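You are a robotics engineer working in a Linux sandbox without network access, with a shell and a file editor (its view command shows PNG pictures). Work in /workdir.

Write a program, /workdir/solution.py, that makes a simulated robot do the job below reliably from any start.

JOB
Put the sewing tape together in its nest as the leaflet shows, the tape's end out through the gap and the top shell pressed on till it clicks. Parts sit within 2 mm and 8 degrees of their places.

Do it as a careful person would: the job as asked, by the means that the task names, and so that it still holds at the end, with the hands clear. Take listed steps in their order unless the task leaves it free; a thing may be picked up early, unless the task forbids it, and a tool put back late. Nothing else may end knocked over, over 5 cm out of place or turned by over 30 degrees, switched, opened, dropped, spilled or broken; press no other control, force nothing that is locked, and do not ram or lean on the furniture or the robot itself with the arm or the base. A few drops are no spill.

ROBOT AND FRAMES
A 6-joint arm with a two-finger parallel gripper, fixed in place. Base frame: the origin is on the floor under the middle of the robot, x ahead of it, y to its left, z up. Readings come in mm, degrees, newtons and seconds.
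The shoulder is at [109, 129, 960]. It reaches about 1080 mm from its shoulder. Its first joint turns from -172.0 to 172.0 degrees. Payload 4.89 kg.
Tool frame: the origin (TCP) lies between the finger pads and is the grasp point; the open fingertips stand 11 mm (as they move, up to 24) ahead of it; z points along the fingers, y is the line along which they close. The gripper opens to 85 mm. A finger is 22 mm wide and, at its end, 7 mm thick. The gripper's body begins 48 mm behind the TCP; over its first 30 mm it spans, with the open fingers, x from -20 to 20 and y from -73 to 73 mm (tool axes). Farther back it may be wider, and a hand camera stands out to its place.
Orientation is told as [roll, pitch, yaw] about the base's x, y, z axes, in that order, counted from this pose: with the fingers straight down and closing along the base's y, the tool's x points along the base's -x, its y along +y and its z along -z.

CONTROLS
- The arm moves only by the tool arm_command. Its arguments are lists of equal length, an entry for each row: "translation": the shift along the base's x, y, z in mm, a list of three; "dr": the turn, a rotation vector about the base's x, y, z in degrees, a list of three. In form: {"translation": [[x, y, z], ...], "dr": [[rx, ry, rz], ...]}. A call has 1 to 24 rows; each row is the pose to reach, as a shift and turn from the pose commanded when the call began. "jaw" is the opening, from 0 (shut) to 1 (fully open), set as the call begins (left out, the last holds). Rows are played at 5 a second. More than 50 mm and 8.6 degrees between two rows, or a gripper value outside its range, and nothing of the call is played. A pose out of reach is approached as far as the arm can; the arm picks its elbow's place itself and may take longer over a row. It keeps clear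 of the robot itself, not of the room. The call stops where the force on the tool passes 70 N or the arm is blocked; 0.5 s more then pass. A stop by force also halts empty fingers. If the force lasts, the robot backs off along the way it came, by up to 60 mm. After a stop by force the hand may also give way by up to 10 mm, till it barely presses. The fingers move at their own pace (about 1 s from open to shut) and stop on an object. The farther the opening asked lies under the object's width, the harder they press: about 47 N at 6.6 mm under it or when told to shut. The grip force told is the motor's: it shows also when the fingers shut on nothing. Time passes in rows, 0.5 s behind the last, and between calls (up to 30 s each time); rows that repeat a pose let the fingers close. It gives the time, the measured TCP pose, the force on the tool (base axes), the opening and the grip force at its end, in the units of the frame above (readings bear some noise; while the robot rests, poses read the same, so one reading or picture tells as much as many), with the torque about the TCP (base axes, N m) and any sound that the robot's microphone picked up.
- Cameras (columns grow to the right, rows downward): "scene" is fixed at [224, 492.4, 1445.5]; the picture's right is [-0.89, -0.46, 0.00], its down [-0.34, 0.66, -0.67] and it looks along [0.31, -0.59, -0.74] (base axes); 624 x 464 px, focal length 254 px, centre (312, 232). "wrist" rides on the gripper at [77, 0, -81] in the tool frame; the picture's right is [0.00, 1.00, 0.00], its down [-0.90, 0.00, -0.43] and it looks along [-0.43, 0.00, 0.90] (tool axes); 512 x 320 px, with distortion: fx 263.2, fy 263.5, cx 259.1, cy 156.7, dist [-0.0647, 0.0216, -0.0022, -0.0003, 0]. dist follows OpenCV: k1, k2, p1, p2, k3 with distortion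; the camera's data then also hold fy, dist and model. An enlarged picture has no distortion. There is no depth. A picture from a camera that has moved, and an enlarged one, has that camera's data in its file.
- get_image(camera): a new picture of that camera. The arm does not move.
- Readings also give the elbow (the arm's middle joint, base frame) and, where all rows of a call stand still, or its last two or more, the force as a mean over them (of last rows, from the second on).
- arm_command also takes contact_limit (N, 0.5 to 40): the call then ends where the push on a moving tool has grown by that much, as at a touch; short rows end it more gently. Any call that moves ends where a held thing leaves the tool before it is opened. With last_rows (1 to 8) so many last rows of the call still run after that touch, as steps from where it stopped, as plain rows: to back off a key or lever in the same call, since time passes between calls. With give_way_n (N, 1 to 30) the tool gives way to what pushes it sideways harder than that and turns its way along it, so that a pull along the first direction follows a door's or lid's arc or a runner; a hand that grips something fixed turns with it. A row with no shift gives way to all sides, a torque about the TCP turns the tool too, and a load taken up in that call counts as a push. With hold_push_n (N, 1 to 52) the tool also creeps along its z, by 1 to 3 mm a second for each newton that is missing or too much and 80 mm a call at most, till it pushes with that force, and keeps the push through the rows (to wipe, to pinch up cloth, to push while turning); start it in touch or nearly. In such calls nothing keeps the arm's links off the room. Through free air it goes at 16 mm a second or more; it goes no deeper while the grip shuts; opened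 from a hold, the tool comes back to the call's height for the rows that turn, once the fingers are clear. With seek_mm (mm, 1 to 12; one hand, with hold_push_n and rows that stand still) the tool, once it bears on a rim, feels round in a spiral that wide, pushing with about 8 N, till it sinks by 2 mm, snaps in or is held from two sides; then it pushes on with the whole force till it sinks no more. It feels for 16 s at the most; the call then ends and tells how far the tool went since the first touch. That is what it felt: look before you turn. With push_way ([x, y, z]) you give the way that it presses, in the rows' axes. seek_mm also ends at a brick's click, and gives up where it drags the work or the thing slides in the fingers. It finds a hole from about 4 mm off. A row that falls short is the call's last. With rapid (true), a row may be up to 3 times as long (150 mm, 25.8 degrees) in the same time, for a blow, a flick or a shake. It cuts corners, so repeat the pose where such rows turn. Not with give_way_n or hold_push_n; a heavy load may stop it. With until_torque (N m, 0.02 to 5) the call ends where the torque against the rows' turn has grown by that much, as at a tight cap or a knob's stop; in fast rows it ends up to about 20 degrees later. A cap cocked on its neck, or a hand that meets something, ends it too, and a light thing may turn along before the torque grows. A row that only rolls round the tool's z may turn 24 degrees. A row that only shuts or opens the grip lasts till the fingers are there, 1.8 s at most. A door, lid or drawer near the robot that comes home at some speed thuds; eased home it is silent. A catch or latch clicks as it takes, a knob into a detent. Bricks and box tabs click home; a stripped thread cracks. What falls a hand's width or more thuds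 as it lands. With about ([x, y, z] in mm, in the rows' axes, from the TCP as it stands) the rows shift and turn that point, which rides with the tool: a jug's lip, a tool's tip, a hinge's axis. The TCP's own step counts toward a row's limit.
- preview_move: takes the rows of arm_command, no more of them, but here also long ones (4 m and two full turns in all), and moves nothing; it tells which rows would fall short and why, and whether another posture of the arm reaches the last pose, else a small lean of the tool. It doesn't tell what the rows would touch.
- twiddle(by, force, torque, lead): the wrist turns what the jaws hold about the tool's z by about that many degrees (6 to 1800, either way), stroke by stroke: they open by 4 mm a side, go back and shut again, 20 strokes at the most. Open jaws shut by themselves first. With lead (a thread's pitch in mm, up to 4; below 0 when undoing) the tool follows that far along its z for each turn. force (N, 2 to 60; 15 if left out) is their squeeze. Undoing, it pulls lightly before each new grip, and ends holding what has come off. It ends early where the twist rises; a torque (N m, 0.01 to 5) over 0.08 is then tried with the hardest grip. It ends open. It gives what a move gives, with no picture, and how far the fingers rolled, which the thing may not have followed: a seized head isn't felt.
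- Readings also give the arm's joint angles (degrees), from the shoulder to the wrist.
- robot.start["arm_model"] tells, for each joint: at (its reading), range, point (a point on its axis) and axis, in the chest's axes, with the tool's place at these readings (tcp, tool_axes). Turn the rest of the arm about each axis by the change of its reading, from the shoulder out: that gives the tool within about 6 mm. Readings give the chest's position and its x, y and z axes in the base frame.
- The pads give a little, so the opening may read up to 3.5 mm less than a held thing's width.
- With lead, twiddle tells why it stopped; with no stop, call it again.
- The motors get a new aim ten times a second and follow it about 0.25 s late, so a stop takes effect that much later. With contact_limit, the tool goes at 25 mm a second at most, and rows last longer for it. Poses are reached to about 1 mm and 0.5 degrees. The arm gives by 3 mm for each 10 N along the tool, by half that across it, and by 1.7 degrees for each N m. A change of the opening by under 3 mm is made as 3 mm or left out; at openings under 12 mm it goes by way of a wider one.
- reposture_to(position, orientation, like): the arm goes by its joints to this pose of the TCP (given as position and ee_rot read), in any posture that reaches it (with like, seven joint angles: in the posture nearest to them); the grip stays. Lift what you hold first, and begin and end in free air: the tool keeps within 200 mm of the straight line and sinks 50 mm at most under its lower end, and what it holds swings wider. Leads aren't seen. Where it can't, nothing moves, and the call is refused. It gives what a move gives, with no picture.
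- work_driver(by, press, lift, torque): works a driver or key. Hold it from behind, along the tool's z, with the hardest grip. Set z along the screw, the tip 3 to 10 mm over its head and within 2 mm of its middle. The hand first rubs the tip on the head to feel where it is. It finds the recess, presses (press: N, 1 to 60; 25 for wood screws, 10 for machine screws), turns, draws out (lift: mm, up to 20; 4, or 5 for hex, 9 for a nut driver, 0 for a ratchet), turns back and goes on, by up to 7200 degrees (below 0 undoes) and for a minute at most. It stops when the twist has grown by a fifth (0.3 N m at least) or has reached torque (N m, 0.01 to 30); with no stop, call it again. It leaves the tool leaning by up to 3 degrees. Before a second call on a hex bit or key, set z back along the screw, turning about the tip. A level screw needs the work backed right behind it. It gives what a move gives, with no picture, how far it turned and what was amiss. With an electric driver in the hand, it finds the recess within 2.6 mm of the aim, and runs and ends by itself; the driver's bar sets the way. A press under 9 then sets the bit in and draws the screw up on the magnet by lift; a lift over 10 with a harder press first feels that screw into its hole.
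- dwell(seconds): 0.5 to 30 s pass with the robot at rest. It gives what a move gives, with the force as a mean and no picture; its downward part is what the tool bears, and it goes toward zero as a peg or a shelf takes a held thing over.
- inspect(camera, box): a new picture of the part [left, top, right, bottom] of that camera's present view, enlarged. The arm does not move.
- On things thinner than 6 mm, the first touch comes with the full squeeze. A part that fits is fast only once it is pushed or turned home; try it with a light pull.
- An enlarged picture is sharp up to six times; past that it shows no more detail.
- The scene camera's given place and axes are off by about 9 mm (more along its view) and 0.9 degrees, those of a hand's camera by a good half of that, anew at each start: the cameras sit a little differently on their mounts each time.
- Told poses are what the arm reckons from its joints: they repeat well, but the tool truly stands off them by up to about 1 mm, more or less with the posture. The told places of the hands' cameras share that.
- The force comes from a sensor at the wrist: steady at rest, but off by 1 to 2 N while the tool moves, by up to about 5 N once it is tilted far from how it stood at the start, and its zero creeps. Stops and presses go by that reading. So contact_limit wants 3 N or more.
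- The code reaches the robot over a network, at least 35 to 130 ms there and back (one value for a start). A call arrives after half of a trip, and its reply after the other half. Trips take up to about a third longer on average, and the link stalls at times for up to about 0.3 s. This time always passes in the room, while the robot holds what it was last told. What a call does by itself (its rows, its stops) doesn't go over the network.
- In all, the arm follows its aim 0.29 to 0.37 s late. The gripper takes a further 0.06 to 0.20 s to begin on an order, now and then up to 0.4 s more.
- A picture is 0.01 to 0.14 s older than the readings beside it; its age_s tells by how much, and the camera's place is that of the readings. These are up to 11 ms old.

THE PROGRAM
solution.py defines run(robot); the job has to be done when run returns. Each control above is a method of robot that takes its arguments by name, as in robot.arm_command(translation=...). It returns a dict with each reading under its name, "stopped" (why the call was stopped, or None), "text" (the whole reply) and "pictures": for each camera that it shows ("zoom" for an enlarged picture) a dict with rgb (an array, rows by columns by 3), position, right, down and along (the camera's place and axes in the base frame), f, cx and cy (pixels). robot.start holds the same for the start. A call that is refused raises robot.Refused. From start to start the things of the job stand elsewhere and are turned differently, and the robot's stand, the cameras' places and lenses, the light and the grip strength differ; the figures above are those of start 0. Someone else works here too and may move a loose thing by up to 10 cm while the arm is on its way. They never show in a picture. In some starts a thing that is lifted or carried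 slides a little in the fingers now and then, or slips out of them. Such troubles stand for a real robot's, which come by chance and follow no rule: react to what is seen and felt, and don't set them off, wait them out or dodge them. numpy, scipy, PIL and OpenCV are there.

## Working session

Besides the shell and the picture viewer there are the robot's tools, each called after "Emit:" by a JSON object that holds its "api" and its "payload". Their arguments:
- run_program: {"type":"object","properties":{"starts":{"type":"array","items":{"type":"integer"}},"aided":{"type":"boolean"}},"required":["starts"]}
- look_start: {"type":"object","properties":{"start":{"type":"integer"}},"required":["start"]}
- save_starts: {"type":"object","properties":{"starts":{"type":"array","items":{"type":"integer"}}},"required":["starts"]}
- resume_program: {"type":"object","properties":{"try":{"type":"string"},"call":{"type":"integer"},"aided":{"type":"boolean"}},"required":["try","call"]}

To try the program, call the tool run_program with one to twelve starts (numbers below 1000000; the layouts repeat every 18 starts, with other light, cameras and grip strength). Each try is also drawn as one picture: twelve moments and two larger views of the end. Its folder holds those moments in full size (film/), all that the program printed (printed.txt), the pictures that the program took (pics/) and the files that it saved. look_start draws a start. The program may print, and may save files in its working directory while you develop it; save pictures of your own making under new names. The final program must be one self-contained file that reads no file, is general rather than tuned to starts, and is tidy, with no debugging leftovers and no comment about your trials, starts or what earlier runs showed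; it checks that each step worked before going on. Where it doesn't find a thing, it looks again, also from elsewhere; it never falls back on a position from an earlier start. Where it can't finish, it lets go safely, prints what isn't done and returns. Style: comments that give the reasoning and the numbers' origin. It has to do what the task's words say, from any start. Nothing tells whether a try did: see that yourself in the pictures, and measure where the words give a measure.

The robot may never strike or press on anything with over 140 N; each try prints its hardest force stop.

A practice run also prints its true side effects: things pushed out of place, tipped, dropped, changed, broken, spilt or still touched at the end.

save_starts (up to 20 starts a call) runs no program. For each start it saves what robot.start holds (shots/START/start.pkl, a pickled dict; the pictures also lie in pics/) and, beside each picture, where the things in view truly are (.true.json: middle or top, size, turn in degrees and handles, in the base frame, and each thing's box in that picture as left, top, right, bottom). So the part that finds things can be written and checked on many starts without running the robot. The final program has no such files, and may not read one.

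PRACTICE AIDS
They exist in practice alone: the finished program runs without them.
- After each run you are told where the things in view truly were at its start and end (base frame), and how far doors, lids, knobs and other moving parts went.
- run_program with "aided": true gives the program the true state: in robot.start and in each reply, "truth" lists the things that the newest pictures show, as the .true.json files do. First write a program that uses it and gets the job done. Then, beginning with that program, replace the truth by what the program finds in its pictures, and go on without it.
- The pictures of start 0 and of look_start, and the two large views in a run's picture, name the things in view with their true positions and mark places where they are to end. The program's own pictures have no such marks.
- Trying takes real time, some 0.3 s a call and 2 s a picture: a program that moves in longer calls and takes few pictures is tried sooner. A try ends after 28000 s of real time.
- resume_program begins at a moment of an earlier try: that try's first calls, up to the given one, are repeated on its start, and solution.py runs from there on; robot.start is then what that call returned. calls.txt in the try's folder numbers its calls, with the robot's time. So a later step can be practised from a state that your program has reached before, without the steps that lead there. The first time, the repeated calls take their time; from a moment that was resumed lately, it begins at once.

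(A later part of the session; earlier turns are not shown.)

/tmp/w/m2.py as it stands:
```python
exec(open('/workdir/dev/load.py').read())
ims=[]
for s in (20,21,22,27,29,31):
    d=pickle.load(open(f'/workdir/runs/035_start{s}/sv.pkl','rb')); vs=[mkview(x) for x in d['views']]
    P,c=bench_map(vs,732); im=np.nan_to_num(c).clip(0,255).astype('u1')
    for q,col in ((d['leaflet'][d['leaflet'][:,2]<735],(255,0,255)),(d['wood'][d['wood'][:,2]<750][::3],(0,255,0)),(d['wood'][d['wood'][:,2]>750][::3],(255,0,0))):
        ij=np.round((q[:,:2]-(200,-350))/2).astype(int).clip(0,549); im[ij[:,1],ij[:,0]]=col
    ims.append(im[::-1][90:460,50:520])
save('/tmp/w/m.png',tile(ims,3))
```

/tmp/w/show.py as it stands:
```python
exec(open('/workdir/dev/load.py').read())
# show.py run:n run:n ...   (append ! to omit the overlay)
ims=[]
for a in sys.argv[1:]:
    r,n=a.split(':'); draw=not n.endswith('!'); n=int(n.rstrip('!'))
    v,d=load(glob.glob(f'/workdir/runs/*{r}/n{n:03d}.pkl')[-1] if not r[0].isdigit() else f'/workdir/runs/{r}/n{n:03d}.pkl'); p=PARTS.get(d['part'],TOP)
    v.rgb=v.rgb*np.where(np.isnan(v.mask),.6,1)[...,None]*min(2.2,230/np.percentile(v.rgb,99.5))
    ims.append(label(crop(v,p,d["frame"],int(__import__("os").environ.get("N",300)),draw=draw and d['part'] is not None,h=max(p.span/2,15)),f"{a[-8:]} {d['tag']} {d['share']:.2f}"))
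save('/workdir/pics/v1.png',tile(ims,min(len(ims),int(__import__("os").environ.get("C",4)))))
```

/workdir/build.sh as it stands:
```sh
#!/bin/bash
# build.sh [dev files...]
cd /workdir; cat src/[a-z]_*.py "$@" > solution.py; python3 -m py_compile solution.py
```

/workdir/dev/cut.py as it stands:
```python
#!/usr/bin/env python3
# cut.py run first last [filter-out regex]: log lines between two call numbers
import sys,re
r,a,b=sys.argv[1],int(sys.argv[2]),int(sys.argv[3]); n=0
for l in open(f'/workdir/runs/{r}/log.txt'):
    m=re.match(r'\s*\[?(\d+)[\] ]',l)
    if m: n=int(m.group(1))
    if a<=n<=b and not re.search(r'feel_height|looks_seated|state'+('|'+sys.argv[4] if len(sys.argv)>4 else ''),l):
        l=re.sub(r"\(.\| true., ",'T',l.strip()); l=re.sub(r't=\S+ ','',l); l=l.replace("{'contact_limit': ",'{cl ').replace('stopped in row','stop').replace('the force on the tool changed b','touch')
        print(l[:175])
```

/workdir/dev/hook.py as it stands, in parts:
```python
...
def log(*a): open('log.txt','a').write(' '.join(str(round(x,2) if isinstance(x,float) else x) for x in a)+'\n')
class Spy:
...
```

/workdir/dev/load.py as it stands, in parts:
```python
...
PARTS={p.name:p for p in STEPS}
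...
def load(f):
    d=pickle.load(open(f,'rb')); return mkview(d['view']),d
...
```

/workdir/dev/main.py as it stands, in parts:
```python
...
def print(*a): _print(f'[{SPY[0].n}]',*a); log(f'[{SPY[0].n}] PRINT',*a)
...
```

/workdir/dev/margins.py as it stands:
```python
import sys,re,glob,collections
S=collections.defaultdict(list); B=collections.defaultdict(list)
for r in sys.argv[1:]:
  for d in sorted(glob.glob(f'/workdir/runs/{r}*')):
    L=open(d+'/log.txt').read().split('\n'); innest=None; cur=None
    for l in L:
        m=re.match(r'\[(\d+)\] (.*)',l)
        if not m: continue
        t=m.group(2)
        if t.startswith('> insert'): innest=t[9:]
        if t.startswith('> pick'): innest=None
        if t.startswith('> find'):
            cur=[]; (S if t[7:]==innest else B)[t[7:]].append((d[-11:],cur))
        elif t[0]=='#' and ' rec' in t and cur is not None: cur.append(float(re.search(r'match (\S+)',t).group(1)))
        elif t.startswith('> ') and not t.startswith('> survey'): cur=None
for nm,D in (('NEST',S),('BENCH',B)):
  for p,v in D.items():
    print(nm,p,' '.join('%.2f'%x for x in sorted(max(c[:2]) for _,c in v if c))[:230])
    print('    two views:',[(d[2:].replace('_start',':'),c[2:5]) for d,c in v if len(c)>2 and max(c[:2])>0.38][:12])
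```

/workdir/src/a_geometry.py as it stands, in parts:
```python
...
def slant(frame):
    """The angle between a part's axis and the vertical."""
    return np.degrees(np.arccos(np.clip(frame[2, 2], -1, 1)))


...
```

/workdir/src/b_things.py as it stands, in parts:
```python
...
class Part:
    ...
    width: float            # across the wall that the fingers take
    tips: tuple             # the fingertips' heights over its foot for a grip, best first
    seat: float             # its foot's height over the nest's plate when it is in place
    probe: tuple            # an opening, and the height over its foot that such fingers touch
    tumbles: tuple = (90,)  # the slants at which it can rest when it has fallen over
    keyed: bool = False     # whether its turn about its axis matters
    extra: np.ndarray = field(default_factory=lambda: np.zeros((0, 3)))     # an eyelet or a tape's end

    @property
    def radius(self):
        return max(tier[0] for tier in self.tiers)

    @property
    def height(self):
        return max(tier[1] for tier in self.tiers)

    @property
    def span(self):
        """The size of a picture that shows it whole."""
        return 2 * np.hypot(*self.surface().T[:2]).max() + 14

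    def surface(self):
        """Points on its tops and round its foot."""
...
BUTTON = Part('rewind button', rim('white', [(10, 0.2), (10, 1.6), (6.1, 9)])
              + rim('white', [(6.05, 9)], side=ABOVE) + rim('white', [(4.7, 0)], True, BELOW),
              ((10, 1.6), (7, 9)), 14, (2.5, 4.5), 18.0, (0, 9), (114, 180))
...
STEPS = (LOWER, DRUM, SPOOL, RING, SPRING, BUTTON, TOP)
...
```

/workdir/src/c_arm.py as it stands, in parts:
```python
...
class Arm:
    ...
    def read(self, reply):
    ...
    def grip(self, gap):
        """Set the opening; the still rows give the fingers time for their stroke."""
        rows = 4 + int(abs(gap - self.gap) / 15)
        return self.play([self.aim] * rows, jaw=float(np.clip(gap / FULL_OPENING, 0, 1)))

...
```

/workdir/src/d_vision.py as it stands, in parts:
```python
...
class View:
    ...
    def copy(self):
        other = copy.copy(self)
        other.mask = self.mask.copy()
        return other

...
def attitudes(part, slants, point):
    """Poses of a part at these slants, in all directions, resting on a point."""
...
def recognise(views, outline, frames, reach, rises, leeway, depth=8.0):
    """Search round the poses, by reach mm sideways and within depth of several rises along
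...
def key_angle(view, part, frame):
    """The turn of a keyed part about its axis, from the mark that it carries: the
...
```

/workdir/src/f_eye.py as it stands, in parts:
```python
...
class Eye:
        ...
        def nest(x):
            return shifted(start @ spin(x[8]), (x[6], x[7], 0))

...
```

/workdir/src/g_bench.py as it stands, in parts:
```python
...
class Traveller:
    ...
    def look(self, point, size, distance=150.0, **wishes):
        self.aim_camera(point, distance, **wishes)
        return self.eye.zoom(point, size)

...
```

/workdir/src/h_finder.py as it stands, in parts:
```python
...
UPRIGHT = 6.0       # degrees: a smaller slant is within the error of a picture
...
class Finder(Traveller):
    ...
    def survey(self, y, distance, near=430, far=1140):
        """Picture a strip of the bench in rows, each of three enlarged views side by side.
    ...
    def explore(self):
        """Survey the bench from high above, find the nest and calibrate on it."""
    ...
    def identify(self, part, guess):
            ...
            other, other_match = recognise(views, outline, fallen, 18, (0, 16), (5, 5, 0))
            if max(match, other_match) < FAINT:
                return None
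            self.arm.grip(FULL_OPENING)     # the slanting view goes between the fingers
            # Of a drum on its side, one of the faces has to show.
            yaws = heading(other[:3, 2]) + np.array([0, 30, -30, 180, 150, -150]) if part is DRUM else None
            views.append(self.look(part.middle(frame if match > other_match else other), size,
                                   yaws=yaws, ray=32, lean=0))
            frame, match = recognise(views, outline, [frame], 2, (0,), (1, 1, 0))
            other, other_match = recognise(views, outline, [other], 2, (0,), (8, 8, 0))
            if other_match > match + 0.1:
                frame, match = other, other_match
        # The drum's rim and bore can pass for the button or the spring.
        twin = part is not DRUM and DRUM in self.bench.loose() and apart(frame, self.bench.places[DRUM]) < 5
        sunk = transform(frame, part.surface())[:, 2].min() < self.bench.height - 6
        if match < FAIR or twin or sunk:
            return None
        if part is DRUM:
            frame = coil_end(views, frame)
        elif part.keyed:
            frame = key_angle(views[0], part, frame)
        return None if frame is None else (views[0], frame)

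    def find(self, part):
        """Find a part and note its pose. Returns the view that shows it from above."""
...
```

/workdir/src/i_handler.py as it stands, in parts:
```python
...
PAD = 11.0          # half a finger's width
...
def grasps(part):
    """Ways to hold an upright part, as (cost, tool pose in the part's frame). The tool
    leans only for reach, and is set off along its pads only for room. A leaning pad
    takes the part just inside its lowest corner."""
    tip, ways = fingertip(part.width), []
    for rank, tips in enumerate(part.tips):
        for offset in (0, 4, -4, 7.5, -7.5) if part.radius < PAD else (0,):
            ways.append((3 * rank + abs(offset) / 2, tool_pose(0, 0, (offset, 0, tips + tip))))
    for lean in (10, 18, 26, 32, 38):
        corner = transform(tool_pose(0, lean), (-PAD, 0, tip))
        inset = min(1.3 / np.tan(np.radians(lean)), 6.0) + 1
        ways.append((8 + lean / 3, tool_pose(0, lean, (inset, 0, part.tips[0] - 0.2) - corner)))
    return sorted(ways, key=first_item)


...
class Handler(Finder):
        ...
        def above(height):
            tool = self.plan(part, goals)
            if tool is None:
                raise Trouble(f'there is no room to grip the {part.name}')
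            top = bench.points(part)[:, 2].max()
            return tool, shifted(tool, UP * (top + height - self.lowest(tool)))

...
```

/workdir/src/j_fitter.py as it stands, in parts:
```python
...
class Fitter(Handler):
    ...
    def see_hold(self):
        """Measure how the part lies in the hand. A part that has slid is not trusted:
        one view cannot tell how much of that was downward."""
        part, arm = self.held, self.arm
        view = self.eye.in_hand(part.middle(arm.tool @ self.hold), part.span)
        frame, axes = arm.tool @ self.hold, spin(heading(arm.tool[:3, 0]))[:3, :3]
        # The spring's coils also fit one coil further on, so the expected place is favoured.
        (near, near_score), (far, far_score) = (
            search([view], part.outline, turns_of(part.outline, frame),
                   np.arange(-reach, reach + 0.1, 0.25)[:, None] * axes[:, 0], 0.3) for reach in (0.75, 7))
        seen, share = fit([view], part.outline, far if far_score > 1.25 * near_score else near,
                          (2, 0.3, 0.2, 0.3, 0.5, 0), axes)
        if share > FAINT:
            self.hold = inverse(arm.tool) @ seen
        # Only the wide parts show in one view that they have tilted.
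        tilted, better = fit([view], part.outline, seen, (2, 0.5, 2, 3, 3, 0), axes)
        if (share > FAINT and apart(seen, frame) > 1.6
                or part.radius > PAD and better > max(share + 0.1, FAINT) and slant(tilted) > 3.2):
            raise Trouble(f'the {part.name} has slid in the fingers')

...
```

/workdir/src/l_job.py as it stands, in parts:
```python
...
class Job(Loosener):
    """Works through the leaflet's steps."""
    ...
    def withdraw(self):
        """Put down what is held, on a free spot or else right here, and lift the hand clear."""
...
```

Emit:
{"api": "run_program", "payload": {"starts": [52,46,22,33], "aided": true}}

```text
start 52: the program ran to its end; ended at 1036 s after 607 calls; force stops 0; side effects: none; picture: runs/057_start52/film.png
truly, at the start (base frame, mm): lower tape shell middle [595.0, 101.0, 740.0], turned -142.0 degrees; spring drum middle [703.0, 361.0, 734.0], turned -151.0 degrees; tape spool middle [493.0, 263.0, 737.0], turned 160.0 degrees; brake ring middle [894.0, 264.0, 751.0], turned -4.0 degrees; rewind button middle [791.0, 360.0, 735.0], turned 169.0 degrees; top tape shell middle [687.0, 140.0, 738.0], turned -8.0 degrees; sewing tape leaflet middle [689.0, 538.0, 863.0], turned 8.0 degrees
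truly, at the end (base frame, mm): lower tape shell middle [711.0, 274.0, 752.0], turned -1.0 degrees; tape spool middle [710.0, 263.0, 751.0], turned -3.0 degrees; rewind button middle [711.0, 270.0, 765.0], turned 85.0 degrees; top tape shell middle [711.0, 270.0, 757.0], turned -2.0 degrees; small parts board middle [867.0, 238.0, 741.0], turned -4.0 degrees; sewing tape leaflet middle [689.0, 538.0, 863.0], turned 8.0 degrees; press ram middle [1127.0, 327.0, 797.0], turned 0.0 degrees; eyelet die middle [1127.0, 265.0, 754.0], turned 0.0 degrees
[185] the lower shell does not go in; trying again
[538] turn spool 4.921672919007335
[548] turn spool 3.9078678084439105
[606] The sewing tape is put together and its top shell is pressed home.
[607] cpu 193

start 46: the program ran to its end; ended at 783 s after 442 calls; force stops 0; side effects: none; picture: runs/057_start46/film.png
truly, at the start (base frame, mm): lower tape shell middle [618.0, 8.0, 740.0], turned 141.0 degrees; spring drum middle [708.0, 11.0, 734.0], turned -84.0 degrees; tape spool middle [692.0, 105.0, 737.0], turned -24.0 degrees; brake ring middle [996.0, 189.0, 751.0], turned 10.0 degrees; top tape shell middle [714.0, 211.0, 738.0], turned -176.0 degrees
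truly, at the end (base frame, mm): lower tape shell middle [811.0, 124.0, 752.0], turned 0.0 degrees; tape spool middle [811.0, 112.0, 751.0], turned 0.0 degrees; rewind button middle [811.0, 120.0, 765.0], turned -157.0 degrees; top tape shell middle [811.0, 120.0, 757.0], turned 0.0 degrees; small parts board middle [977.0, 157.0, 741.0], turned 10.0 degrees; sewing tape leaflet middle [898.0, 403.0, 863.0], turned -4.0 degrees; press ram middle [1227.0, 177.0, 797.0], turned 0.0 degrees
truly, parts that move: door lever turns from 0 (shut) to 40 (open) degrees: -0 at the start, -0 to -0 on the way, -0 at the end; light switch rocker turns from -7 (shut) to 7 (open) degrees: 7 at the start, 7 to 7 on the way, 7 at the end
[202] the spool cannot be fitted as it is held; trying again
[383] turn spool -4.837551792780403
[441] The sewing tape is put together and its top shell is pressed home.
[442] cpu 140

start 22: the program ran to its end; ended at 1063 s after 622 calls; force stops 0; side effects: none; picture: runs/057_start22/film.png
truly, at the start (base frame, mm): lower tape shell middle [862.0, 87.0, 740.0], turned 132.0 degrees; spring drum middle [635.0, 157.0, 734.0], turned 165.0 degrees; tape spool middle [622.0, 271.0, 737.0], turned 116.0 degrees; brake ring middle [1067.0, 232.0, 751.0], turned 21.0 degrees; rewind button middle [735.0, 49.0, 735.0], turned 177.0 degrees; top tape shell middle [726.0, 315.0, 738.0], turned -68.0 degrees
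truly, at the end (base frame, mm): lower tape shell middle [860.0, 223.0, 752.0], turned 0.0 degrees; tape spool middle [860.0, 211.0, 751.0], turned 0.0 degrees; rewind button middle [861.0, 220.0, 765.0], turned -158.0 degrees; top tape shell middle [860.0, 220.0, 757.0], turned 2.0 degrees; small parts board middle [1054.0, 197.0, 741.0], turned 21.0 degrees; sewing tape leaflet middle [841.0, 502.0, 863.0], turned -10.0 degrees; press ram middle [1277.0, 277.0, 797.0], turned 0.0 degrees
[166] the spring drum slipped out of the fingers; trying again
[307] the spool slipped out of the fingers; trying again
[386] the brake ring slipped out of the fingers; trying again
[490] the rewind button is no longer where it was; trying again
[561] turn spool -3.661338557843692
[621] The sewing tape is put together and its top shell is pressed home.
[622] cpu 159

start 33: the program ran to its end; ended at 735 s after 414 calls; force stops 0; side effects: none; picture: runs/057_start33/film.png
truly, at the start (base frame, mm): lower tape shell middle [666.0, 141.0, 740.0], turned 127.0 degrees; tape spool middle [555.0, 168.0, 737.0], turned 122.0 degrees; brake ring middle [850.0, 287.0, 751.0], turned 9.0 degrees; top tape shell middle [439.0, 274.0, 738.0], turned 3.0 degrees; small parts board middle [829.0, 256.0, 741.0], turned 9.0 degrees
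truly, at the end (base frame, mm): lower tape shell middle [661.0, 274.0, 752.0], turned 0.0 degrees; tape spool middle [661.0, 262.0, 751.0], turned -1.0 degrees; rewind button middle [661.0, 270.0, 765.0], turned 154.0 degrees; top tape shell middle [661.0, 270.0, 757.0], turned -1.0 degrees; small parts board middle [829.0, 256.0, 741.0], turned 9.0 degrees; sewing tape leaflet middle [751.0, 512.0, 863.0], turned -5.0 degrees; press ram middle [1077.0, 327.0, 797.0], turned 0.0 degrees
[413] The sewing tape is put together and its top shell is pressed home.
[414] cpu 115
```

```bash
cd /workdir && python3 dev/sum.py 057 | cut -c1-250; sed -e 's/\[:12\])/[:14])/' -e "s/(d\[2:\].replace('_start',':'),c\[2:5\])/(max(c[:2]),c[3],c[4])/; s/len(c)>2 and/len(c)>4 and/" dev/margins.py > /tmp/w/m2.py; python3 /tmp/w/m2.py 057 | cut -c1-330
```

```text
057_start22 SURVEY cf0.82 dz0.14 
  129  shell: hold0.80 hold0.78 st0.99 in proud0.05 cf0.85 dz0.02 
  165 g drum: [166 the spring drum slipped out of the fingers] SURVEY cf0.99 dz0.0 <214 set_aside> cf0.93 dz0.15 
  234 g drum: hold0.89 hold0.71 st0.94 st0.94 in proud0.2 cf0.93 dz-0.01 
  306 spool: [307 the spool slipped out of the fingers] SURVEY cf0.90 dz0.09 
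  347 spool: hold0.84 hold0.89 st0.96 st0.90 in proud0.1 cf0.82 dz-0.0 
  385 e ring: [386 the brake ring slipped out of the fingers] SURVEY cf0.81 dz0.15 
  427 e ring: hold0.85 hold0.87 st0.89 st0.62 in proud0.25 cf0.64 dz-0.02 
  464 spring: hold0.61 hold0.67 st0.83 st0.86 in proud0.05 cf0.01 [490 the rewind button is no longer where it was] SURVEY cf0.78 dz0.07 
  531 button: hold0.84 hold0.83 st0.88 in proud0.15 [561 turn spool -3.66] cf0.48 dz0.04 
  581  shell: hold0.93 hold0.94 st0.78 st0.68 in proud0.21 click proud-1.22 [621 The sewing tape is put together and its top shell is pressed]
057_start33 SURVEY cf0.79 dz0.14 
  130  shell: hold0.67 hold0.66 st0.98 in SURVEY proud0.05 cf0.88 dz0.22 
  196 g drum: hold1.00 hold1.00 st0.83 st0.85 in proud0.1 cf0.96 dz-0.03 
  233 spool: hold0.85 hold0.87 st0.90 st0.64 in proud0.03 cf0.67 dz0.0 
  269 e ring: hold0.95 hold0.97 st0.83 st0.63 in proud0.0 cf0.85 dz0.22 
  305 spring: hold0.83 hold0.88 st0.81 st0.53 in proud-0.05 cf0.67 dz-0.04 
  334 button: hold0.92 hold0.85 st0.83 in proud0.15 cf0.78 dz0.24 
  373  shell: hold0.79 hold0.79 st0.88 st0.81 in proud0.26 click proud-1.02 [413 The sewing tape is put together and its top shell is pressed]
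057_start46 SURVEY cf0.82 dz0.14 
  129  shell: hold0.78 hold0.80 st0.99 in proud0.21 cf0.92 dz0.4 
  165 g drum: hold1.00 hold1.00 st0.92 st0.93 in proud0.19 cf0.93 dz0.39 
  202 spool: [202 the spool cannot be fitted as it is held] <202 set_aside> cf0.92 dz0.39 
  222 spool: hold0.95 hold0.95 st0.93 st0.53 in proud0.32 cf0.67 dz0.0 
  258 e ring: hold0.97 hold0.95 st0.88 st0.67 in proud0.52 SURVEY cf0.83 dz0.21 
  324 spring: hold0.86 hold0.87 st0.90 st0.62 in proud0.15 cf0.76 dz0.38 
  353 button: hold0.85 hold0.86 st0.93 in proud0.35 [383 turn spool -4.84] cf0.49 dz0.44 
  402  shell: hold0.82 hold0.83 st0.94 st0.87 in proud0.24 click proud-0.86 [441 The sewing tape is put together and its top shell is pressed]
057_start52 SURVEY cf0.83 dz0.24 
  129  shell: hold0.96 hold0.96 st0.94 x x x x x x x x x x x x x [185 the lower shell does not go in] <185 set_aside> cf0.90 dz0.24 
  205  shell: hold0.93 hold0.94 st0.96 in proud0.22 cf0.94 dz0.16 
  241 g drum: hold0.98 hold0.98 st0.92 st0.92 in proud0.0 cf0.96 dz0.29 
  278 spool: hold0.91 hold0.91 st0.92 st0.62 in proud0.23 cf0.74 dz0.0 
  314 e ring: hold0.95 hold0.96 st0.89 st0.73 in proud0.36 SURVEY SURVEY cf0.42 dz0.23 
  454 spring: hold0.84 hold0.80 st0.89 st0.67 in proud0.15 cf0.76 dz-0.0 
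  484 button: hold0.79 hold0.86 st0.94 x x x x x x in proud0.15 [538 turn spool 4.92] [548 turn spool 3.91] cf0.51 dz0.44 
  567  shell: hold0.77 hold0.78 st0.90 st0.72 in proud0.19 click proud-0.94 [606 The sewing tape is put together and its top shell is pressed]
NEST lower shell 0.76 0.82 0.89 0.89 0.89
    two views: [(0.82, 0.43, 0.38), (0.76, 0.29, 0.25), (0.89, 0.53, 0.6), (0.89, 0.88, 0.86), (0.89, 0.76, 0.72)]
NEST spring drum 0.28 0.31 0.78 0.81 0.90 0.97
    two views: [(0.9, 0.89, 0.89), (0.97, 0.81, 0.81), (0.78, 0.78, 0.4), (0.81, 0.81, 0.6)]
NEST spool 0.23 0.89 0.90 0.91 0.92 0.97
    two views: [(0.97, 0.67, 0.66), (0.91, 0.38, 0.6), (0.9, 0.88, 0.9), (0.92, 0.57, 0.49), (0.89, 0.63, 0.31)]
NEST brake ring 0.03 0.76 0.87 0.92 0.97
    two views: [(0.97, 0.7, 0.71), (0.87, 0.72, 0.76), (0.92, 0.53, 0.65), (0.76, 0.7, 0.74)]
NEST rewind button 0.70 0.76 0.78 0.89
    two views: [(0.89, 0.74, 0.44), (0.78, 0.74, 0.44), (0.7, 0.68, 0.24), (0.76, 0.67, 0.23)]
NEST top shell 0.85 0.90 0.90 0.94 0.97 0.97 1.00 1.00
    two views: [(0.97, 0.61, 0.54), (0.9, 0.71, 0.61), (0.85, 0.6, 0.62), (0.94, 0.62, 0.58), (1.0, 0.58, 0.22), (0.9, 0.6, 0.6), (0.97, 0.43, 0.43), (1.0, 0.5, 0.49)]
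BENCH top shell 0.89 0.90 0.94 0.97 0.97 0.98 0.99 0.99 1.00
    two views: [(0.94, 0.75, 0.74), (0.89, 0.88, 0.88), (0.9, 0.89, 0.88), (0.97, 0.84, 0.84), (0.99, 0.85, 0.89), (0.97, 0.85, 0.83), (1.0, 0.46, 0.44), (0.98, 0.92, 0.91), (0.99, 0.9, 0.89)]
BENCH lower shell 0.88 0.88 0.89 0.92 0.92 0.92 0.92 0.93
    two views: [(0.88, 0.75, 0.75), (0.93, 0.68, 0.71), (0.92, 0.71, 0.68), (0.92, 0.75, 0.72), (0.88, 0.75, 0.74), (0.89, 0.79, 0.75), (0.92, 0.89, 0.89), (0.92, 0.81, 0.82)]
BENCH spring drum 0.81 0.81 0.82 0.99 1.00 1.00 1.00 1.00 1.00
    two views: [(0.99, 0.93, 0.93), (0.82, 0.82, 0.82), (1.0, 0.96, 0.94), (0.81, 0.81, 0.81), (1.0, 0.96, 0.96), (1.0, 0.94, 0.92), (0.81, 0.81, 0.81), (1.0, 0.97, 0.93), (1.0, 1.0, 0.99)]
BENCH spool 0.94 0.95 0.97 0.97 0.97 0.97 0.98 0.99 0.99
    two views: [(0.98, 0.94, 0.93), (0.99, 0.94, 0.92), (0.97, 0.93, 0.93), (0.94, 0.94, 0.92), (0.95, 0.97, 0.9), (0.97, 0.94, 0.92), (0.97, 0.94, 0.94), (0.99, 0.98, 0.98), (0.97, 0.94, 0.95)]
BENCH brake ring 0.64 0.68 0.68 0.83 0.86 0.88 0.89 0.91 0.92
    two views: [(0.68, 0.69, 0.67), (0.68, 0.68, 0.78), (0.64, 0.67, 0.69), (0.86, 0.64, 0.62), (0.83, 0.63, 0.62), (0.91, 0.48, 0.49), (0.89, 0.53, 0.52), (0.92, 0.7, 0.73), (0.88, 0.58, 0.58)]
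BENCH button spring 1.00 1.00 1.00 1.00 1.00 1.00 1.00 1.00 1.00
    two views: [(1.0, 0.69, 0.7), (1.0, 0.57, 0.55), (1.0, 0.56, 0.45), (1.0, 0.54, 0.5), (1.0, 0.77, 0.78), (1.0, 0.62, 0.61), (1.0, 0.26, 0.22), (1.0, 0.71, 0.76), (1.0, 0.36, 0.39)]
BENCH rewind button 0.01 0.78 0.81 0.83 0.85 0.87 0.88 0.89 0.96 0.97
    two views: [(0.81, 0.78, 0.8), (0.97, 0.74, 0.74), (0.89, 0.77, 0.79), (0.83, 0.74, 0.64), (0.78, 0.77, 0.67), (0.87, 0.74, 0.73), (0.85, 0.69, 0.63), (0.88, 0.74, 0.72), (0.96, 0.68, 0.67)]
```

```bash
cd /workdir && python3 dev/cut.py 057_start52 535 562 'rec' | cut -c1-150;  python3 dev/cut.py 057_start52 118 150 | cut -c1-170
```

```text
536 rows=9  -> [721.7, 324.7, 807.5] [0.2, 11.5, 79.5] F=[0.1, -0.8, 1.0] gap=84.7 g=0.0
[538] PRINT turn spool 4.92
539 rows=6 {'jaw': 0.6} -> [721.7, 324.7, 807.5] [0.2, 11.5, 79.5] F=[0.4, -0.7, 1.3] gap=50.9 g=0.2
540 rows=24  -> [711.1, 270.1, 797.6] [-0.2, 0.0, -85.6] F=[0.4, 0.1, 1.2] gap=50.9 g=0.1
541 rows=17 {cl 3.5} -> [711.2, 269.9, 773.6] [-0.2, 0.0, -85.6] F=[0.9, 0.4, 1.0] gap=50.9 g=0.0
542 rows=4 {'jaw': 0.482} -> [711.2, 269.9, 773.5] [-0.2, 0.0, -85.6] F=[0.9, 0.6, 0.9] gap=45.2 g=18.2
543 rows=2  -> [711.2, 269.9, 773.5] [-0.2, 0.0, -90.2] F=[0.9, 0.2, 1.6] gap=45.2 g=18.1
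544 rows=4 {'jaw': 0.6} -> [711.2, 269.9, 773.5] [-0.2, 0.0, -90.2] F=[1.0, -0.1, 1.7] gap=51.3 g=0.1
545 rows=8  -> [710.8, 270.1, 797.3] [-0.2, 0.0, -90.2] F=[0.6, 0.0, 0.6] gap=51.3 g=0.1
546 rows=5  -> [710.1, 213.6, 807.3] [0.1, 11.5, -90.2] F=[0.2, 0.1, 1.3] gap=51.3 g=0.0
[548] PRINT turn spool 3.91
549 rows=4 {'jaw': 0.6} -> [710.1, 213.6, 807.3] [0.1, 11.5, -90.2] F=[0.5, 0.0, 1.2] gap=51.3 g=0.0
550 rows=5  -> [710.6, 269.7, 797.7] [0.0, 0.2, -86.6] F=[0.2, -0.7, 1.1] gap=51.3 g=0.0
551 rows=17 {cl 3.5} -> [711.0, 269.9, 774.2] [0.0, 0.2, -86.6] F=[-0.2, 0.0, 1.3] gap=51.3 g=0.0
552 rows=4 {'jaw': 0.482} -> [711.0, 269.9, 774.3] [0.1, 0.2, -86.6] F=[-0.1, -0.3, 1.6] gap=45.2 g=17.9
553 rows=2  -> [711.0, 270.0, 774.3] [0.1, 0.2, -90.5] F=[0.1, -0.6, 1.2] gap=45.2 g=17.8
554 rows=4 {'jaw': 0.6} -> [711.0, 270.0, 774.3] [0.1, 0.2, -90.5] F=[0.4, -0.7, 1.3] gap=51.3 g=0.1
555 rows=8  -> [710.5, 270.0, 798.1] [0.1, 0.2, -90.5] F=[0.6, -0.2, 0.5] gap=51.3 g=0.1
556 rows=6  -> [708.8, 213.0, 847.9] [0.2, 11.3, -90.5] F=[0.1, 0.0, 0.8] gap=51.3 g=0.0
[558] > pick top shell
559 rows=4 {'jaw': 0.706} -> [708.8, 213.1, 847.9] [0.2, 11.3, -90.5] F=[0.1, -0.1, 0.9] gap=60.0 g=0.0
560 rows=6  -> [686.9, 139.9, 787.1] [-0.1, 0.1, -88.0] F=[0.7, 0.3, 1.2] gap=60.0 g=0.0
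[560] > confirm top shell
[562] #177 confirm top shell [686.71 139.65 729.65] yaw -97.9 slant 0.0 match 0.38 T[687.0, 140.0, 738.0], [730.0, 746.0], -8.0, 0)
[562] #178 confirm top shell [686.71 139.76 729.6 ] yaw -97.9 slant 0.6 match 0.51 T[687.0, 140.0, 738.0], [730.0, 746.0], -8.0, 0)
118 rows=5  -> [595.6, 98.0, 794.9] [0.1, -0.1, 99.0] F=[0.4, -0.1, 0.6] gap=85.1 g=0.1
[120] #44 rec1 lower shell [593.26 104.46 730.15] yaw 0.0 slant 0.7 match 0.81 T[595.0, 101.0, 740.0], [730.0, 751.0], -142.0, 0)
[120] #45 rec1 lower shell [593.28 104.46 730.13] yaw 89.9 slant 1.0 match 0.82 T[595.0, 101.0, 740.0], [730.0, 751.0], -142.0, 0)
[120] > pick lower shell
121 rows=5 {'jaw': 0.706} -> [595.6, 98.1, 794.9] [0.1, 0.0, 99.0] F=[0.4, -0.4, 0.7] gap=60.4 g=0.1
122 rows=22  -> [593.5, 104.3, 791.3] [0.1, 0.0, -51.8] F=[0.8, -0.2, 0.4] gap=60.4 g=0.0
[122] > confirm lower shell
[124] #46 confirm lower shell [593.18 104.42 729.41] yaw 128.2 slant 0.0 match 0.74 T[595.0, 101.0, 740.0], [730.0, 751.0], -142.0, 0)
[124] #47 confirm lower shell [592.91 104.55 729.91] yaw 128.2 slant 0.7 match 0.83 T[595.0, 101.0, 740.0], [730.0, 751.0], -142.0, 0)
125 rows=2  -> [593.6, 104.4, 773.6] [0.1, 0.0, -51.7] F=[0.6, -0.3, 1.1] gap=60.4 g=0.1
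[125] > reach_down lower shell
126 rows=20 {cl 3.5} -> [593.5, 104.6, 749.0] [0.0, 0.0, -51.7] F=[0.3, -0.1, 1.5] gap=60.4 g=0.0 stop 20: touch
127 rows=3  -> [593.5, 104.5, 751.8] [0.0, 0.0, -51.7] F=[0.1, 0.3, 0.1] gap=60.4 g=0.1
[127] < reach_down 0.24
128 rows=4 {'jaw': 0.588} -> [593.6, 104.5, 751.9] [0.1, 0.0, -51.7] F=[0.5, 0.3, 0.5] gap=54.0 g=17.9
129 rows=6 {cl 15} -> [593.4, 104.6, 766.5] [0.0, 0.0, -51.7] F=[0.7, 0.5, 0.1] gap=54.0 g=17.1
[129] > insert lower shell
130 rows=22  -> [710.4, 318.3, 775.6] [-0.1, 0.0, 89.7] F=[0.6, 0.4, 0.2] gap=54.0 g=18.0
[130] > see_hold
[132] #48 see_hold lower shell [710.28 317.77 753.94] yaw -90.4 slant 1.4 match 0.96 T[710.0, 322.0, 764.0], [753.0, 775.0], 0.0, 1)
[132] #49 see_hold lower shell [710.29 317.89 753.77] yaw -90.4 slant 1.8 match 0.96 T[710.0, 322.0, 764.0], [753.0, 775.0], 0.0, 1)
[132] > see_stack
[134] #50 see_stack  [709.68 269.96 742.05] yaw -90.4 slant 0.0 match 0.94
135 rows=5  -> [709.8, 270.5, 775.1] [-0.1, 0.0, 89.7] F=[0.4, 0.8, 0.8] gap=53.6 g=18.2
[135] > sink
136 rows=13 {cl 3.5} -> [709.9, 269.8, 766.6] [-0.1, 0.0, 89.7] F=[0.9, 0.2, 0.6] gap=53.6 g=18.0 stop 12: touch
137 rows=4 {cl 8} -> [710.0, 269.8, 766.2] [-0.1, 0.0, 89.7] F=[-1.3, -0.8, 7.8] gap=53.6 g=18.5
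[137] < sink False
138 rows=2  -> [710.0, 269.8, 766.2] [-0.1, 0.0, 89.7] F=[0.1, -0.2, 3.8] gap=53.6 g=18.2
139 rows=2  -> [710.8, 269.9, 766.3] [0.0, 0.0, 89.7] F=[-1.2, -0.3, 3.9] gap=53.6 g=18.3
[139] > sink
140 rows=4 {cl 3.5} -> [710.7, 269.9, 766.3] [0.0, 0.0, 89.7] F=[0.6, -0.1, 1.4] gap=53.6 g=18.1 stop 4: touchy
141 rows=4 {cl 8} -> [710.7, 269.9, 766.3] [0.0, 0.0, 89.7] F=[0.3, -0.1, 1.3] gap=53.6 g=18.2 stop 4: touchy
[141] < sink False
142 rows=2  -> [710.6, 270.0, 768.3] [-0.1, 0.0, 89.7] F=[0.1, 0.0, 0.1] gap=53.6 g=18.2
143 rows=2  -> [710.6, 271.0, 768.2] [-0.1, 0.0, 89.7] F=[0.4, -0.3, 0.0] gap=53.6 g=18.4
[143] > sink
144 rows=6 {cl 3.5} -> [710.7, 270.8, 766.1] [0.0, 0.0, 89.7] F=[0.3, 0.4, 0.9] gap=53.6 g=18.6 stop 6: touchy
145 rows=4 {cl 8} -> [710.8, 270.8, 766.1] [-0.1, 0.0, 89.7] F=[-1.5, -0.3, 7.2] gap=53.6 g=18.0
[145] < sink False
146 rows=2  -> [710.8, 270.8, 766.1] [-0.1, 0.0, 89.7] F=[0.1, 0.1, 3.3] gap=53.6 g=17.9
147 rows=2  -> [710.0, 270.7, 766.3] [-0.1, 0.0, 89.7] F=[2.1, 0.1, 3.2] gap=53.6 g=17.8
[147] > sink
148 rows=4 {cl 3.5} -> [709.7, 270.6, 766.3] [0.0, 0.0, 89.7] F=[0.4, 0.1, 1.2] gap=53.6 g=18.6 stop 4: touchy
149 rows=4 {cl 8} -> [709.7, 270.6, 766.3] [-0.2, 0.0, 89.7] F=[1.9, 0.0, 6.8] gap=53.6 g=18.6
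[149] < sink False
150 rows=2  -> [709.7, 270.6, 766.3] [-0.1, 0.0, 89.7] F=[0.3, 0.4, 3.0] gap=53.6 g=18.2
```

```bash
cd /workdir && grep -n -E "rec1 lower shell.*match 0.(29|43)" runs/057_*/log.txt | cut -c1-150; grep -E "rec1 button spring.*match 0.(26|36)|rec1 top shell.*match 0.(46|43)|rec1 spool.*match 0.(38|60)|rec1 brake ring.*match 0.(48|53|65|78)|confirm (top|button sp)" runs/057_*/log.txt | cut -c1-190
```

```text
runs/057_start22/log.txt:140:[145] #54 rec1 lower shell [859.99 220.72 741.59] yaw 0.0 slant 0.7 match 0.43 ('| true', [860.0, 224.0, 752.0], [742.0, 
runs/057_start33/log.txt:141:[146] #54 rec1 lower shell [660.56 270.91 741.92] yaw -90.0 slant 1.2 match 0.29 ('| true', [661.0, 274.0, 752.0], [742.0
runs/057_start22/log.txt:[265] #103 rec1 brake ring [1067.68  232.86  750.32] yaw -164.7 slant 3.1 match 0.78 ('| true', [1067.0, 232.0, 751.0], [749.0, 753.0], 21.0, 0)
runs/057_start22/log.txt:[457] > confirm button spring
runs/057_start22/log.txt:[459] #176 confirm button spring [933.08 309.26 731.91] yaw 180.0 slant 0.0 match 0.46 ('| true', [933.0, 309.0, 733.0], [730.0, 737.0], -47.0, 0)
runs/057_start22/log.txt:[459] #177 confirm button spring [932.93 309.26 731.72] yaw -180.0 slant 0.5 match 0.64 ('| true', [933.0, 309.0, 733.0], [730.0, 737.0], -47.0, 0)
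runs/057_start22/log.txt:[574] > confirm top shell
runs/057_start22/log.txt:[576] #212 confirm top shell [725.62 315.35 730.06] yaw -157.1 slant 0.0 match 0.30 ('| true', [726.0, 315.0, 738.0], [730.0, 746.0], -68.0, 0)
runs/057_start22/log.txt:[576] #213 confirm top shell [725.41 314.8  729.56] yaw -157.1 slant 0.6 match 0.48 ('| true', [726.0, 315.0, 738.0], [730.0, 746.0], -68.0, 0)
runs/057_start33/log.txt:[250] #91 rec1 spool [660.58 270.99 745.11] yaw -90.0 slant 1.7 match 0.38 ('| true', [661.0, 262.0, 751.0], [744.0, 758.0], 4.0, 0)
runs/057_start33/log.txt:[250] #92 rec1 spool [660.34 270.81 743.65] yaw 59.9 slant 1.3 match 0.60 ('| true', [661.0, 262.0, 751.0], [744.0, 758.0], 4.0, 0)
runs/057_start33/log.txt:[298] > confirm button spring
runs/057_start33/log.txt:[300] #114 confirm button spring [771.13 139.19 730.61] yaw -60.0 slant 0.0 match 0.75 ('| true', [771.0, 138.0, 733.0], [730.0, 737.0], 75.0, 0)
runs/057_start33/log.txt:[300] #115 confirm button spring [771.21 139.06 730.4 ] yaw -60.0 slant 0.6 match 0.85 ('| true', [771.0, 138.0, 733.0], [730.0, 737.0], 75.0, 0)
runs/057_start33/log.txt:[366] > confirm top shell
runs/057_start33/log.txt:[368] #140 confirm top shell [438.25 274.54 729.78] yaw -86.1 slant 0.0 match 0.26 ('| true', [439.0, 274.0, 738.0], [730.0, 746.0], 3.0, 0)
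runs/057_start33/log.txt:[368] #141 confirm top shell [438.46 274.08 729.99] yaw -86.1 slant 0.7 match 0.78 ('| true', [439.0, 274.0, 738.0], [730.0, 746.0], 3.0, 0)
runs/057_start46/log.txt:[99] #29 rec1 brake ring [996.22 188.79 749.7 ] yaw -0.0 slant 0.4 match 0.48 ('| true', [996.0, 189.0, 751.0], [749.0, 753.0], 10.0, 0)
runs/057_start46/log.txt:[250] #98 rec1 brake ring [996.32 188.71 749.78] yaw 0.0 slant 0.4 match 0.53 ('| true', [996.0, 189.0, 751.0], [749.0, 753.0], 10.0, 0)
runs/057_start46/log.txt:[274] #109 rec1 brake ring [810.76 119.94 755.89] yaw 0.0 slant 1.6 match 0.53 ('| true', [810.0, 120.0, 757.0], [755.0, 759.0], 27.0, 0)
runs/057_start46/log.txt:[274] #110 rec1 brake ring [810.77 119.96 756.54] yaw 179.5 slant 3.4 match 0.65 ('| true', [810.0, 120.0, 757.0], [755.0, 759.0], 27.0, 0)
runs/057_start46/log.txt:[286] #114 rec1 button spring [761.2  268.87 730.26] yaw -0.0 slant 0.4 match 0.26 ('| true', [761.0, 269.0, 733.0], [730.0, 737.0], 1.0, 0)
runs/057_start46/log.txt:[317] > confirm button spring
runs/057_start46/log.txt:[319] #121 confirm button spring [761.45 268.91 731.28] yaw -180.0 slant 0.0 match 0.63 ('| true', [761.0, 269.0, 733.0], [730.0, 737.0], 1.0, 0)
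runs/057_start46/log.txt:[319] #122 confirm button spring [761.52 268.68 731.08] yaw -180.0 slant 0.6 match 0.83 ('| true', [761.0, 269.0, 733.0], [730.0, 737.0], 1.0, 0)
runs/057_start46/log.txt:[380] #145 rec1 top shell [714.75 210.54 729.78] yaw 94.8 slant 1.6 match 0.46 ('| true', [714.0, 211.0, 738.0], [730.0, 746.0], -176.0, 0)
runs/057_start46/log.txt:[395] > confirm top shell
runs/057_start46/log.txt:[397] #147 confirm top shell [714.4  210.68 729.7 ] yaw 94.4 slant 0.0 match 0.34 ('| true', [714.0, 211.0, 738.0], [730.0, 746.0], -176.0, 0)
runs/057_start46/log.txt:[397] #148 confirm top shell [714.61 210.62 729.5 ] yaw 94.4 slant 1.2 match 0.49 ('| true', [714.0, 211.0, 738.0], [730.0, 746.0], -176.0, 0)
runs/057_start52/log.txt:[341] #117 rec1 button spring [752.32 363.31 731.39] yaw -0.0 slant 0.4 match 0.36 ('| true', [752.0, 363.0, 733.0], [730.0, 737.0], -82.0, 0)
runs/057_start52/log.txt:[370] #123 rec1 button spring [752.   362.67 730.77] yaw -0.0 slant 0.3 match 0.36 ('| true', [752.0, 363.0, 733.0], [730.0, 737.0], -82.0, 0)
runs/057_start52/log.txt:[377] #127 rec1 button spring [751.98 362.61 731.08] yaw -0.0 slant 0.4 match 0.36 ('| true', [752.0, 363.0, 733.0], [730.0, 737.0], -82.0, 0)
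runs/057_start52/log.txt:[447] > confirm button spring
runs/057_start52/log.txt:[449] #151 confirm button spring [752.05 362.69 731.52] yaw 120.0 slant 0.0 match 0.35 ('| true', [752.0, 363.0, 733.0], [730.0, 737.0], -82.0, 0)
runs/057_start52/log.txt:[449] #152 confirm button spring [751.92 362.76 731.39] yaw 120.0 slant 0.4 match 0.42 ('| true', [752.0, 363.0, 733.0], [730.0, 737.0], -82.0, 0)
runs/057_start52/log.txt:[560] > confirm top shell
runs/057_start52/log.txt:[562] #177 confirm top shell [686.71 139.65 729.65] yaw -97.9 slant 0.0 match 0.38 ('| true', [687.0, 140.0, 738.0], [730.0, 746.0], -8.0, 0)
runs/057_start52/log.txt:[562] #178 confirm top shell [686.71 139.76 729.6 ] yaw -97.9 slant 0.6 match 0.51 ('| true', [687.0, 140.0, 738.0], [730.0, 746.0], -8.0, 0)
```

```bash
cd /workdir && N=420 C=3 python3 /tmp/w/show.py 057_start22:54 057_start33:54 057_start33:91 057_start22:213 057_start46:148 057_start52:178 057_start46:114 057_start52:152 057_start46:29
```

```text
(no output)
```

View /workdir/pics/v1.png

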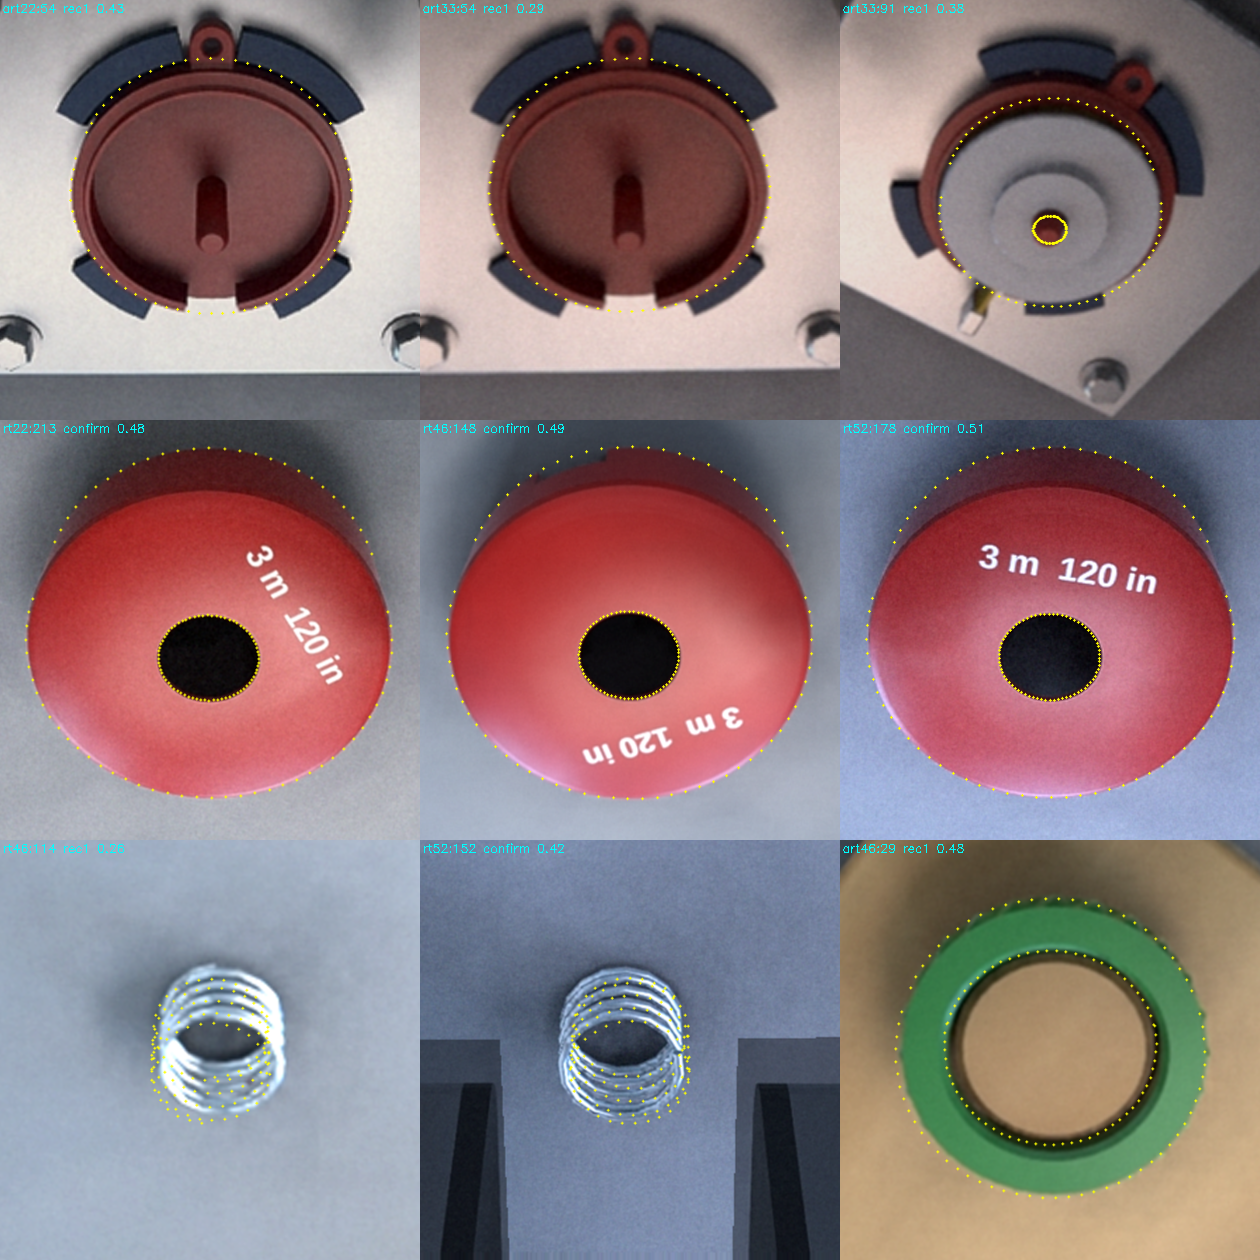

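```bash
cd /workdir && cat > /tmp/w/fp.py <<'E'
exec(open('/workdir/dev/load.py').read())
import re,random,collections
random.seed(1)
# every part's upright outline tried on close views of other things
F=[]
for d in sorted(glob.glob('/workdir/runs/04[4-9]*')+glob.glob('/workdir/runs/05[0257]*')):
    if not glob.glob(d+'/log.txt'): continue
    L=open(d+'/log.txt').read()
    for m in re.finditer(r'> find .*\n(?:.*rows=.*\n)+\[\d+\] #(\d+) rec1',L): F.append(f'{d}/n{int(m.group(1)):03d}.pkl')
    for m in re.finditer(r'#(\d+) rec(?:48|72|73) ',L): F.append(f'{d}/n{int(m.group(1)):03d}.pkl')
random.shuffle(F); R=collections.defaultdict(list)
for f in F[:170]:
    v,x=load(f); P=x['frame'][:3,3].copy(); z=P[2]; P[2]=730
    for p in STEPS:
        if p.name==x['part']: continue
        if z>738 and x['part']!='brake ring' and x['part']!='button spring' and STEPS.index(p)<STEPS.index(PARTS[x['part']]): continue
        if z>752 and STEPS.index(p)<STEPS.index(PARTS[x['part']]): continue
        fr,m=recognise([v],p.outline,attitudes(p,(0,),P),18,(0,12,24),(0.3,0.3,0))
        if m>0.3 and p.keyed and key_angle(v,p,fr) is None: m=0
        R[p.name].append((round(m,2),x['part'][-6:],int(z),int(fr[2,3])))
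for k,a in R.items(): print(k,len(a),sorted(a,reverse=True)[:9])
E
timeout 570 python3 /tmp/w/fp.py
```

```text
Traceback (most recent call last):
  File "/tmp/w/fp.py", line 16, in <module>
    if z>738 and x['part']!='brake ring' and x['part']!='button spring' and STEPS.index(p)<STEPS.index(PARTS[x['part']]): continue
                                                                                                       ~~~~~^^^^^^^^^^^
KeyError: None
```

```bash
cd /workdir && sed -i "s/    v,x=load(f); P=/    v,x=load(f); x['part']=x['part'] or 'top shell'; P=/" /tmp/w/fp.py && timeout 570 python3 /tmp/w/fp.py
```

```text
lower shell 107 [(0.89, 'button', 734, 741), (0.08, 'spring', 742, 743), (0.08, 'e ring', 750, 750), (0.07, 'e ring', 749, 734), (0.06, 'e ring', 749, 747), (0.05, 'spring', 742, 746), (0.05, 'spring', 725, 728), (0.05, 'e ring', 750, 744), (0.05, 'e ring', 749, 746)]
spring drum 106 [(0.62, 'button', 729, 737), (0.6, 'button', 730, 739), (0.56, 'button', 729, 735), (0.54, 'spring', 731, 770), (0.53, 'button', 729, 738), (0.51, 'button', 730, 738), (0.47, 'button', 729, 740), (0.38, 'button', 730, 742), (0.28, 'e ring', 750, 724)]
spool 117 [(0.33, 'spring', 742, 758), (0.31, 'spring', 725, 741), (0.31, 'button', 734, 756), (0.3, 'e ring', 750, 749), (0.3, ' shell', 729, 755), (0.29, 'g drum', 730, 736), (0.29, 'g drum', 729, 735), (0.29, ' shell', 730, 724), (0.29, ' shell', 729, 732)]
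brake ring 123 [(0.97, 'button', 734, 755), (0.09, ' shell', 730, 766), (0.08, ' shell', 729, 720), (0.07, 'g drum', 741, 752), (0.07, ' shell', 729, 732), (0.07, ' shell', 729, 720), (0.06, ' shell', 730, 767), (0.06, ' shell', 730, 764), (0.06, ' shell', 729, 743)]
button spring 126 [(1.0, 'g drum', 730, 760), (1.0, 'g drum', 729, 758), (0.97, 'g drum', 730, 759), (0.96, 'g drum', 731, 760), (0.96, 'g drum', 730, 763), (0.95, 'g drum', 729, 761), (0.94, 'g drum', 730, 761), (0.94, 'g drum', 729, 758), (0.94, 'g drum', 729, 757)]
rewind button 132 [(0.76, 'g drum', 744, 719), (0.74, 'g drum', 744, 720), (0.6, 'g drum', 730, 722), (0.58, 'g drum', 729, 723), (0.57, 'spring', 742, 745), (0.57, 'g drum', 729, 722), (0.56, 'e ring', 749, 757), (0.56, ' shell', 729, 759), (0.55, 'e ring', 750, 758)]
top shell 132 [(0.18, ' shell', 740, 728), (0.07, 'spring', 742, 761), (0.07, 'spool', 766, 722), (0.05, 'e ring', 750, 719), (0.05, 'button', 741, 755), (0.04, 'spring', 742, 759), (0.04, 'g drum', 729, 755), (0.04, 'e ring', 750, 725), (0.04, 'e ring', 750, 724)]
```

```bash
cd /workdir && python3 - <<'E'
def sub(f, a, b):
    p='src/'+f; s=open(p).read(); assert s.count(a)==1,(f,a,s.count(a)); open(p,'w').write(s.replace(a,b))
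sub('b_things.py','''    @property
    def span(self):''','''    @property
    def wide(self):
        """Whether it is wider than a finger."""
        return self.radius > 11

    @property
    def span(self):''')
sub('h_finder.py','''            frame, match = recognise(views, outline, [frame], 2, (0,), (1, 1, 0))
''','''            from_above = match
            frame, match = recognise(views, outline, [frame], 2, (0,), (1, 1, 0))
''')
sub('h_finder.py','''                frame, match = other, other_match
''','''                frame, match = other, other_match
            # Aslant, a part's foot is often hidden, and nothing else looks like a wide part from above.
            if part.wide and slant(frame) < UPRIGHT:
                match = max(match, from_above)
''')
sub('i_handler.py','''(0, 4, -4, 7.5, -7.5) if part.radius < PAD else (0,)''','''(0,) if part.wide else (0, 4, -4, 7.5, -7.5)''')
sub('j_fitter.py','''part.radius > PAD and better''','''part.wide and better''')
E
cat > dev/t_leaf.py <<'E'


def run(robot):
    s = Spy(robot); job = Job(s)
    job.explore()
    job.arm.grip(85)
    job.survey(job.bench.nest[1, 3] + 230, 240)
    s.get_image(camera='scene'); print(s.T['sewing tape leaflet'])
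    # a whole search for a part that is never recognised
    def identify(part, guess):
        job.look(np.r_[guess[:2, 3], job.bench.height], part.span + 30)
        job.look(np.r_[guess[:2, 3], job.bench.height], part.span + 30, ray=32, lean=0)
        log('guess', guess[:3, 3])
    job.identify = identify
    try: job.find(BUTTON)
    except GiveUp as e: print(e)
    job.withdraw()
    s.get_image(camera='scene'); print(s.T['sewing tape leaflet'])
E
./build.sh dev/hook.py dev/main.py dev/t_leaf.py
```

```text
(no output)
```

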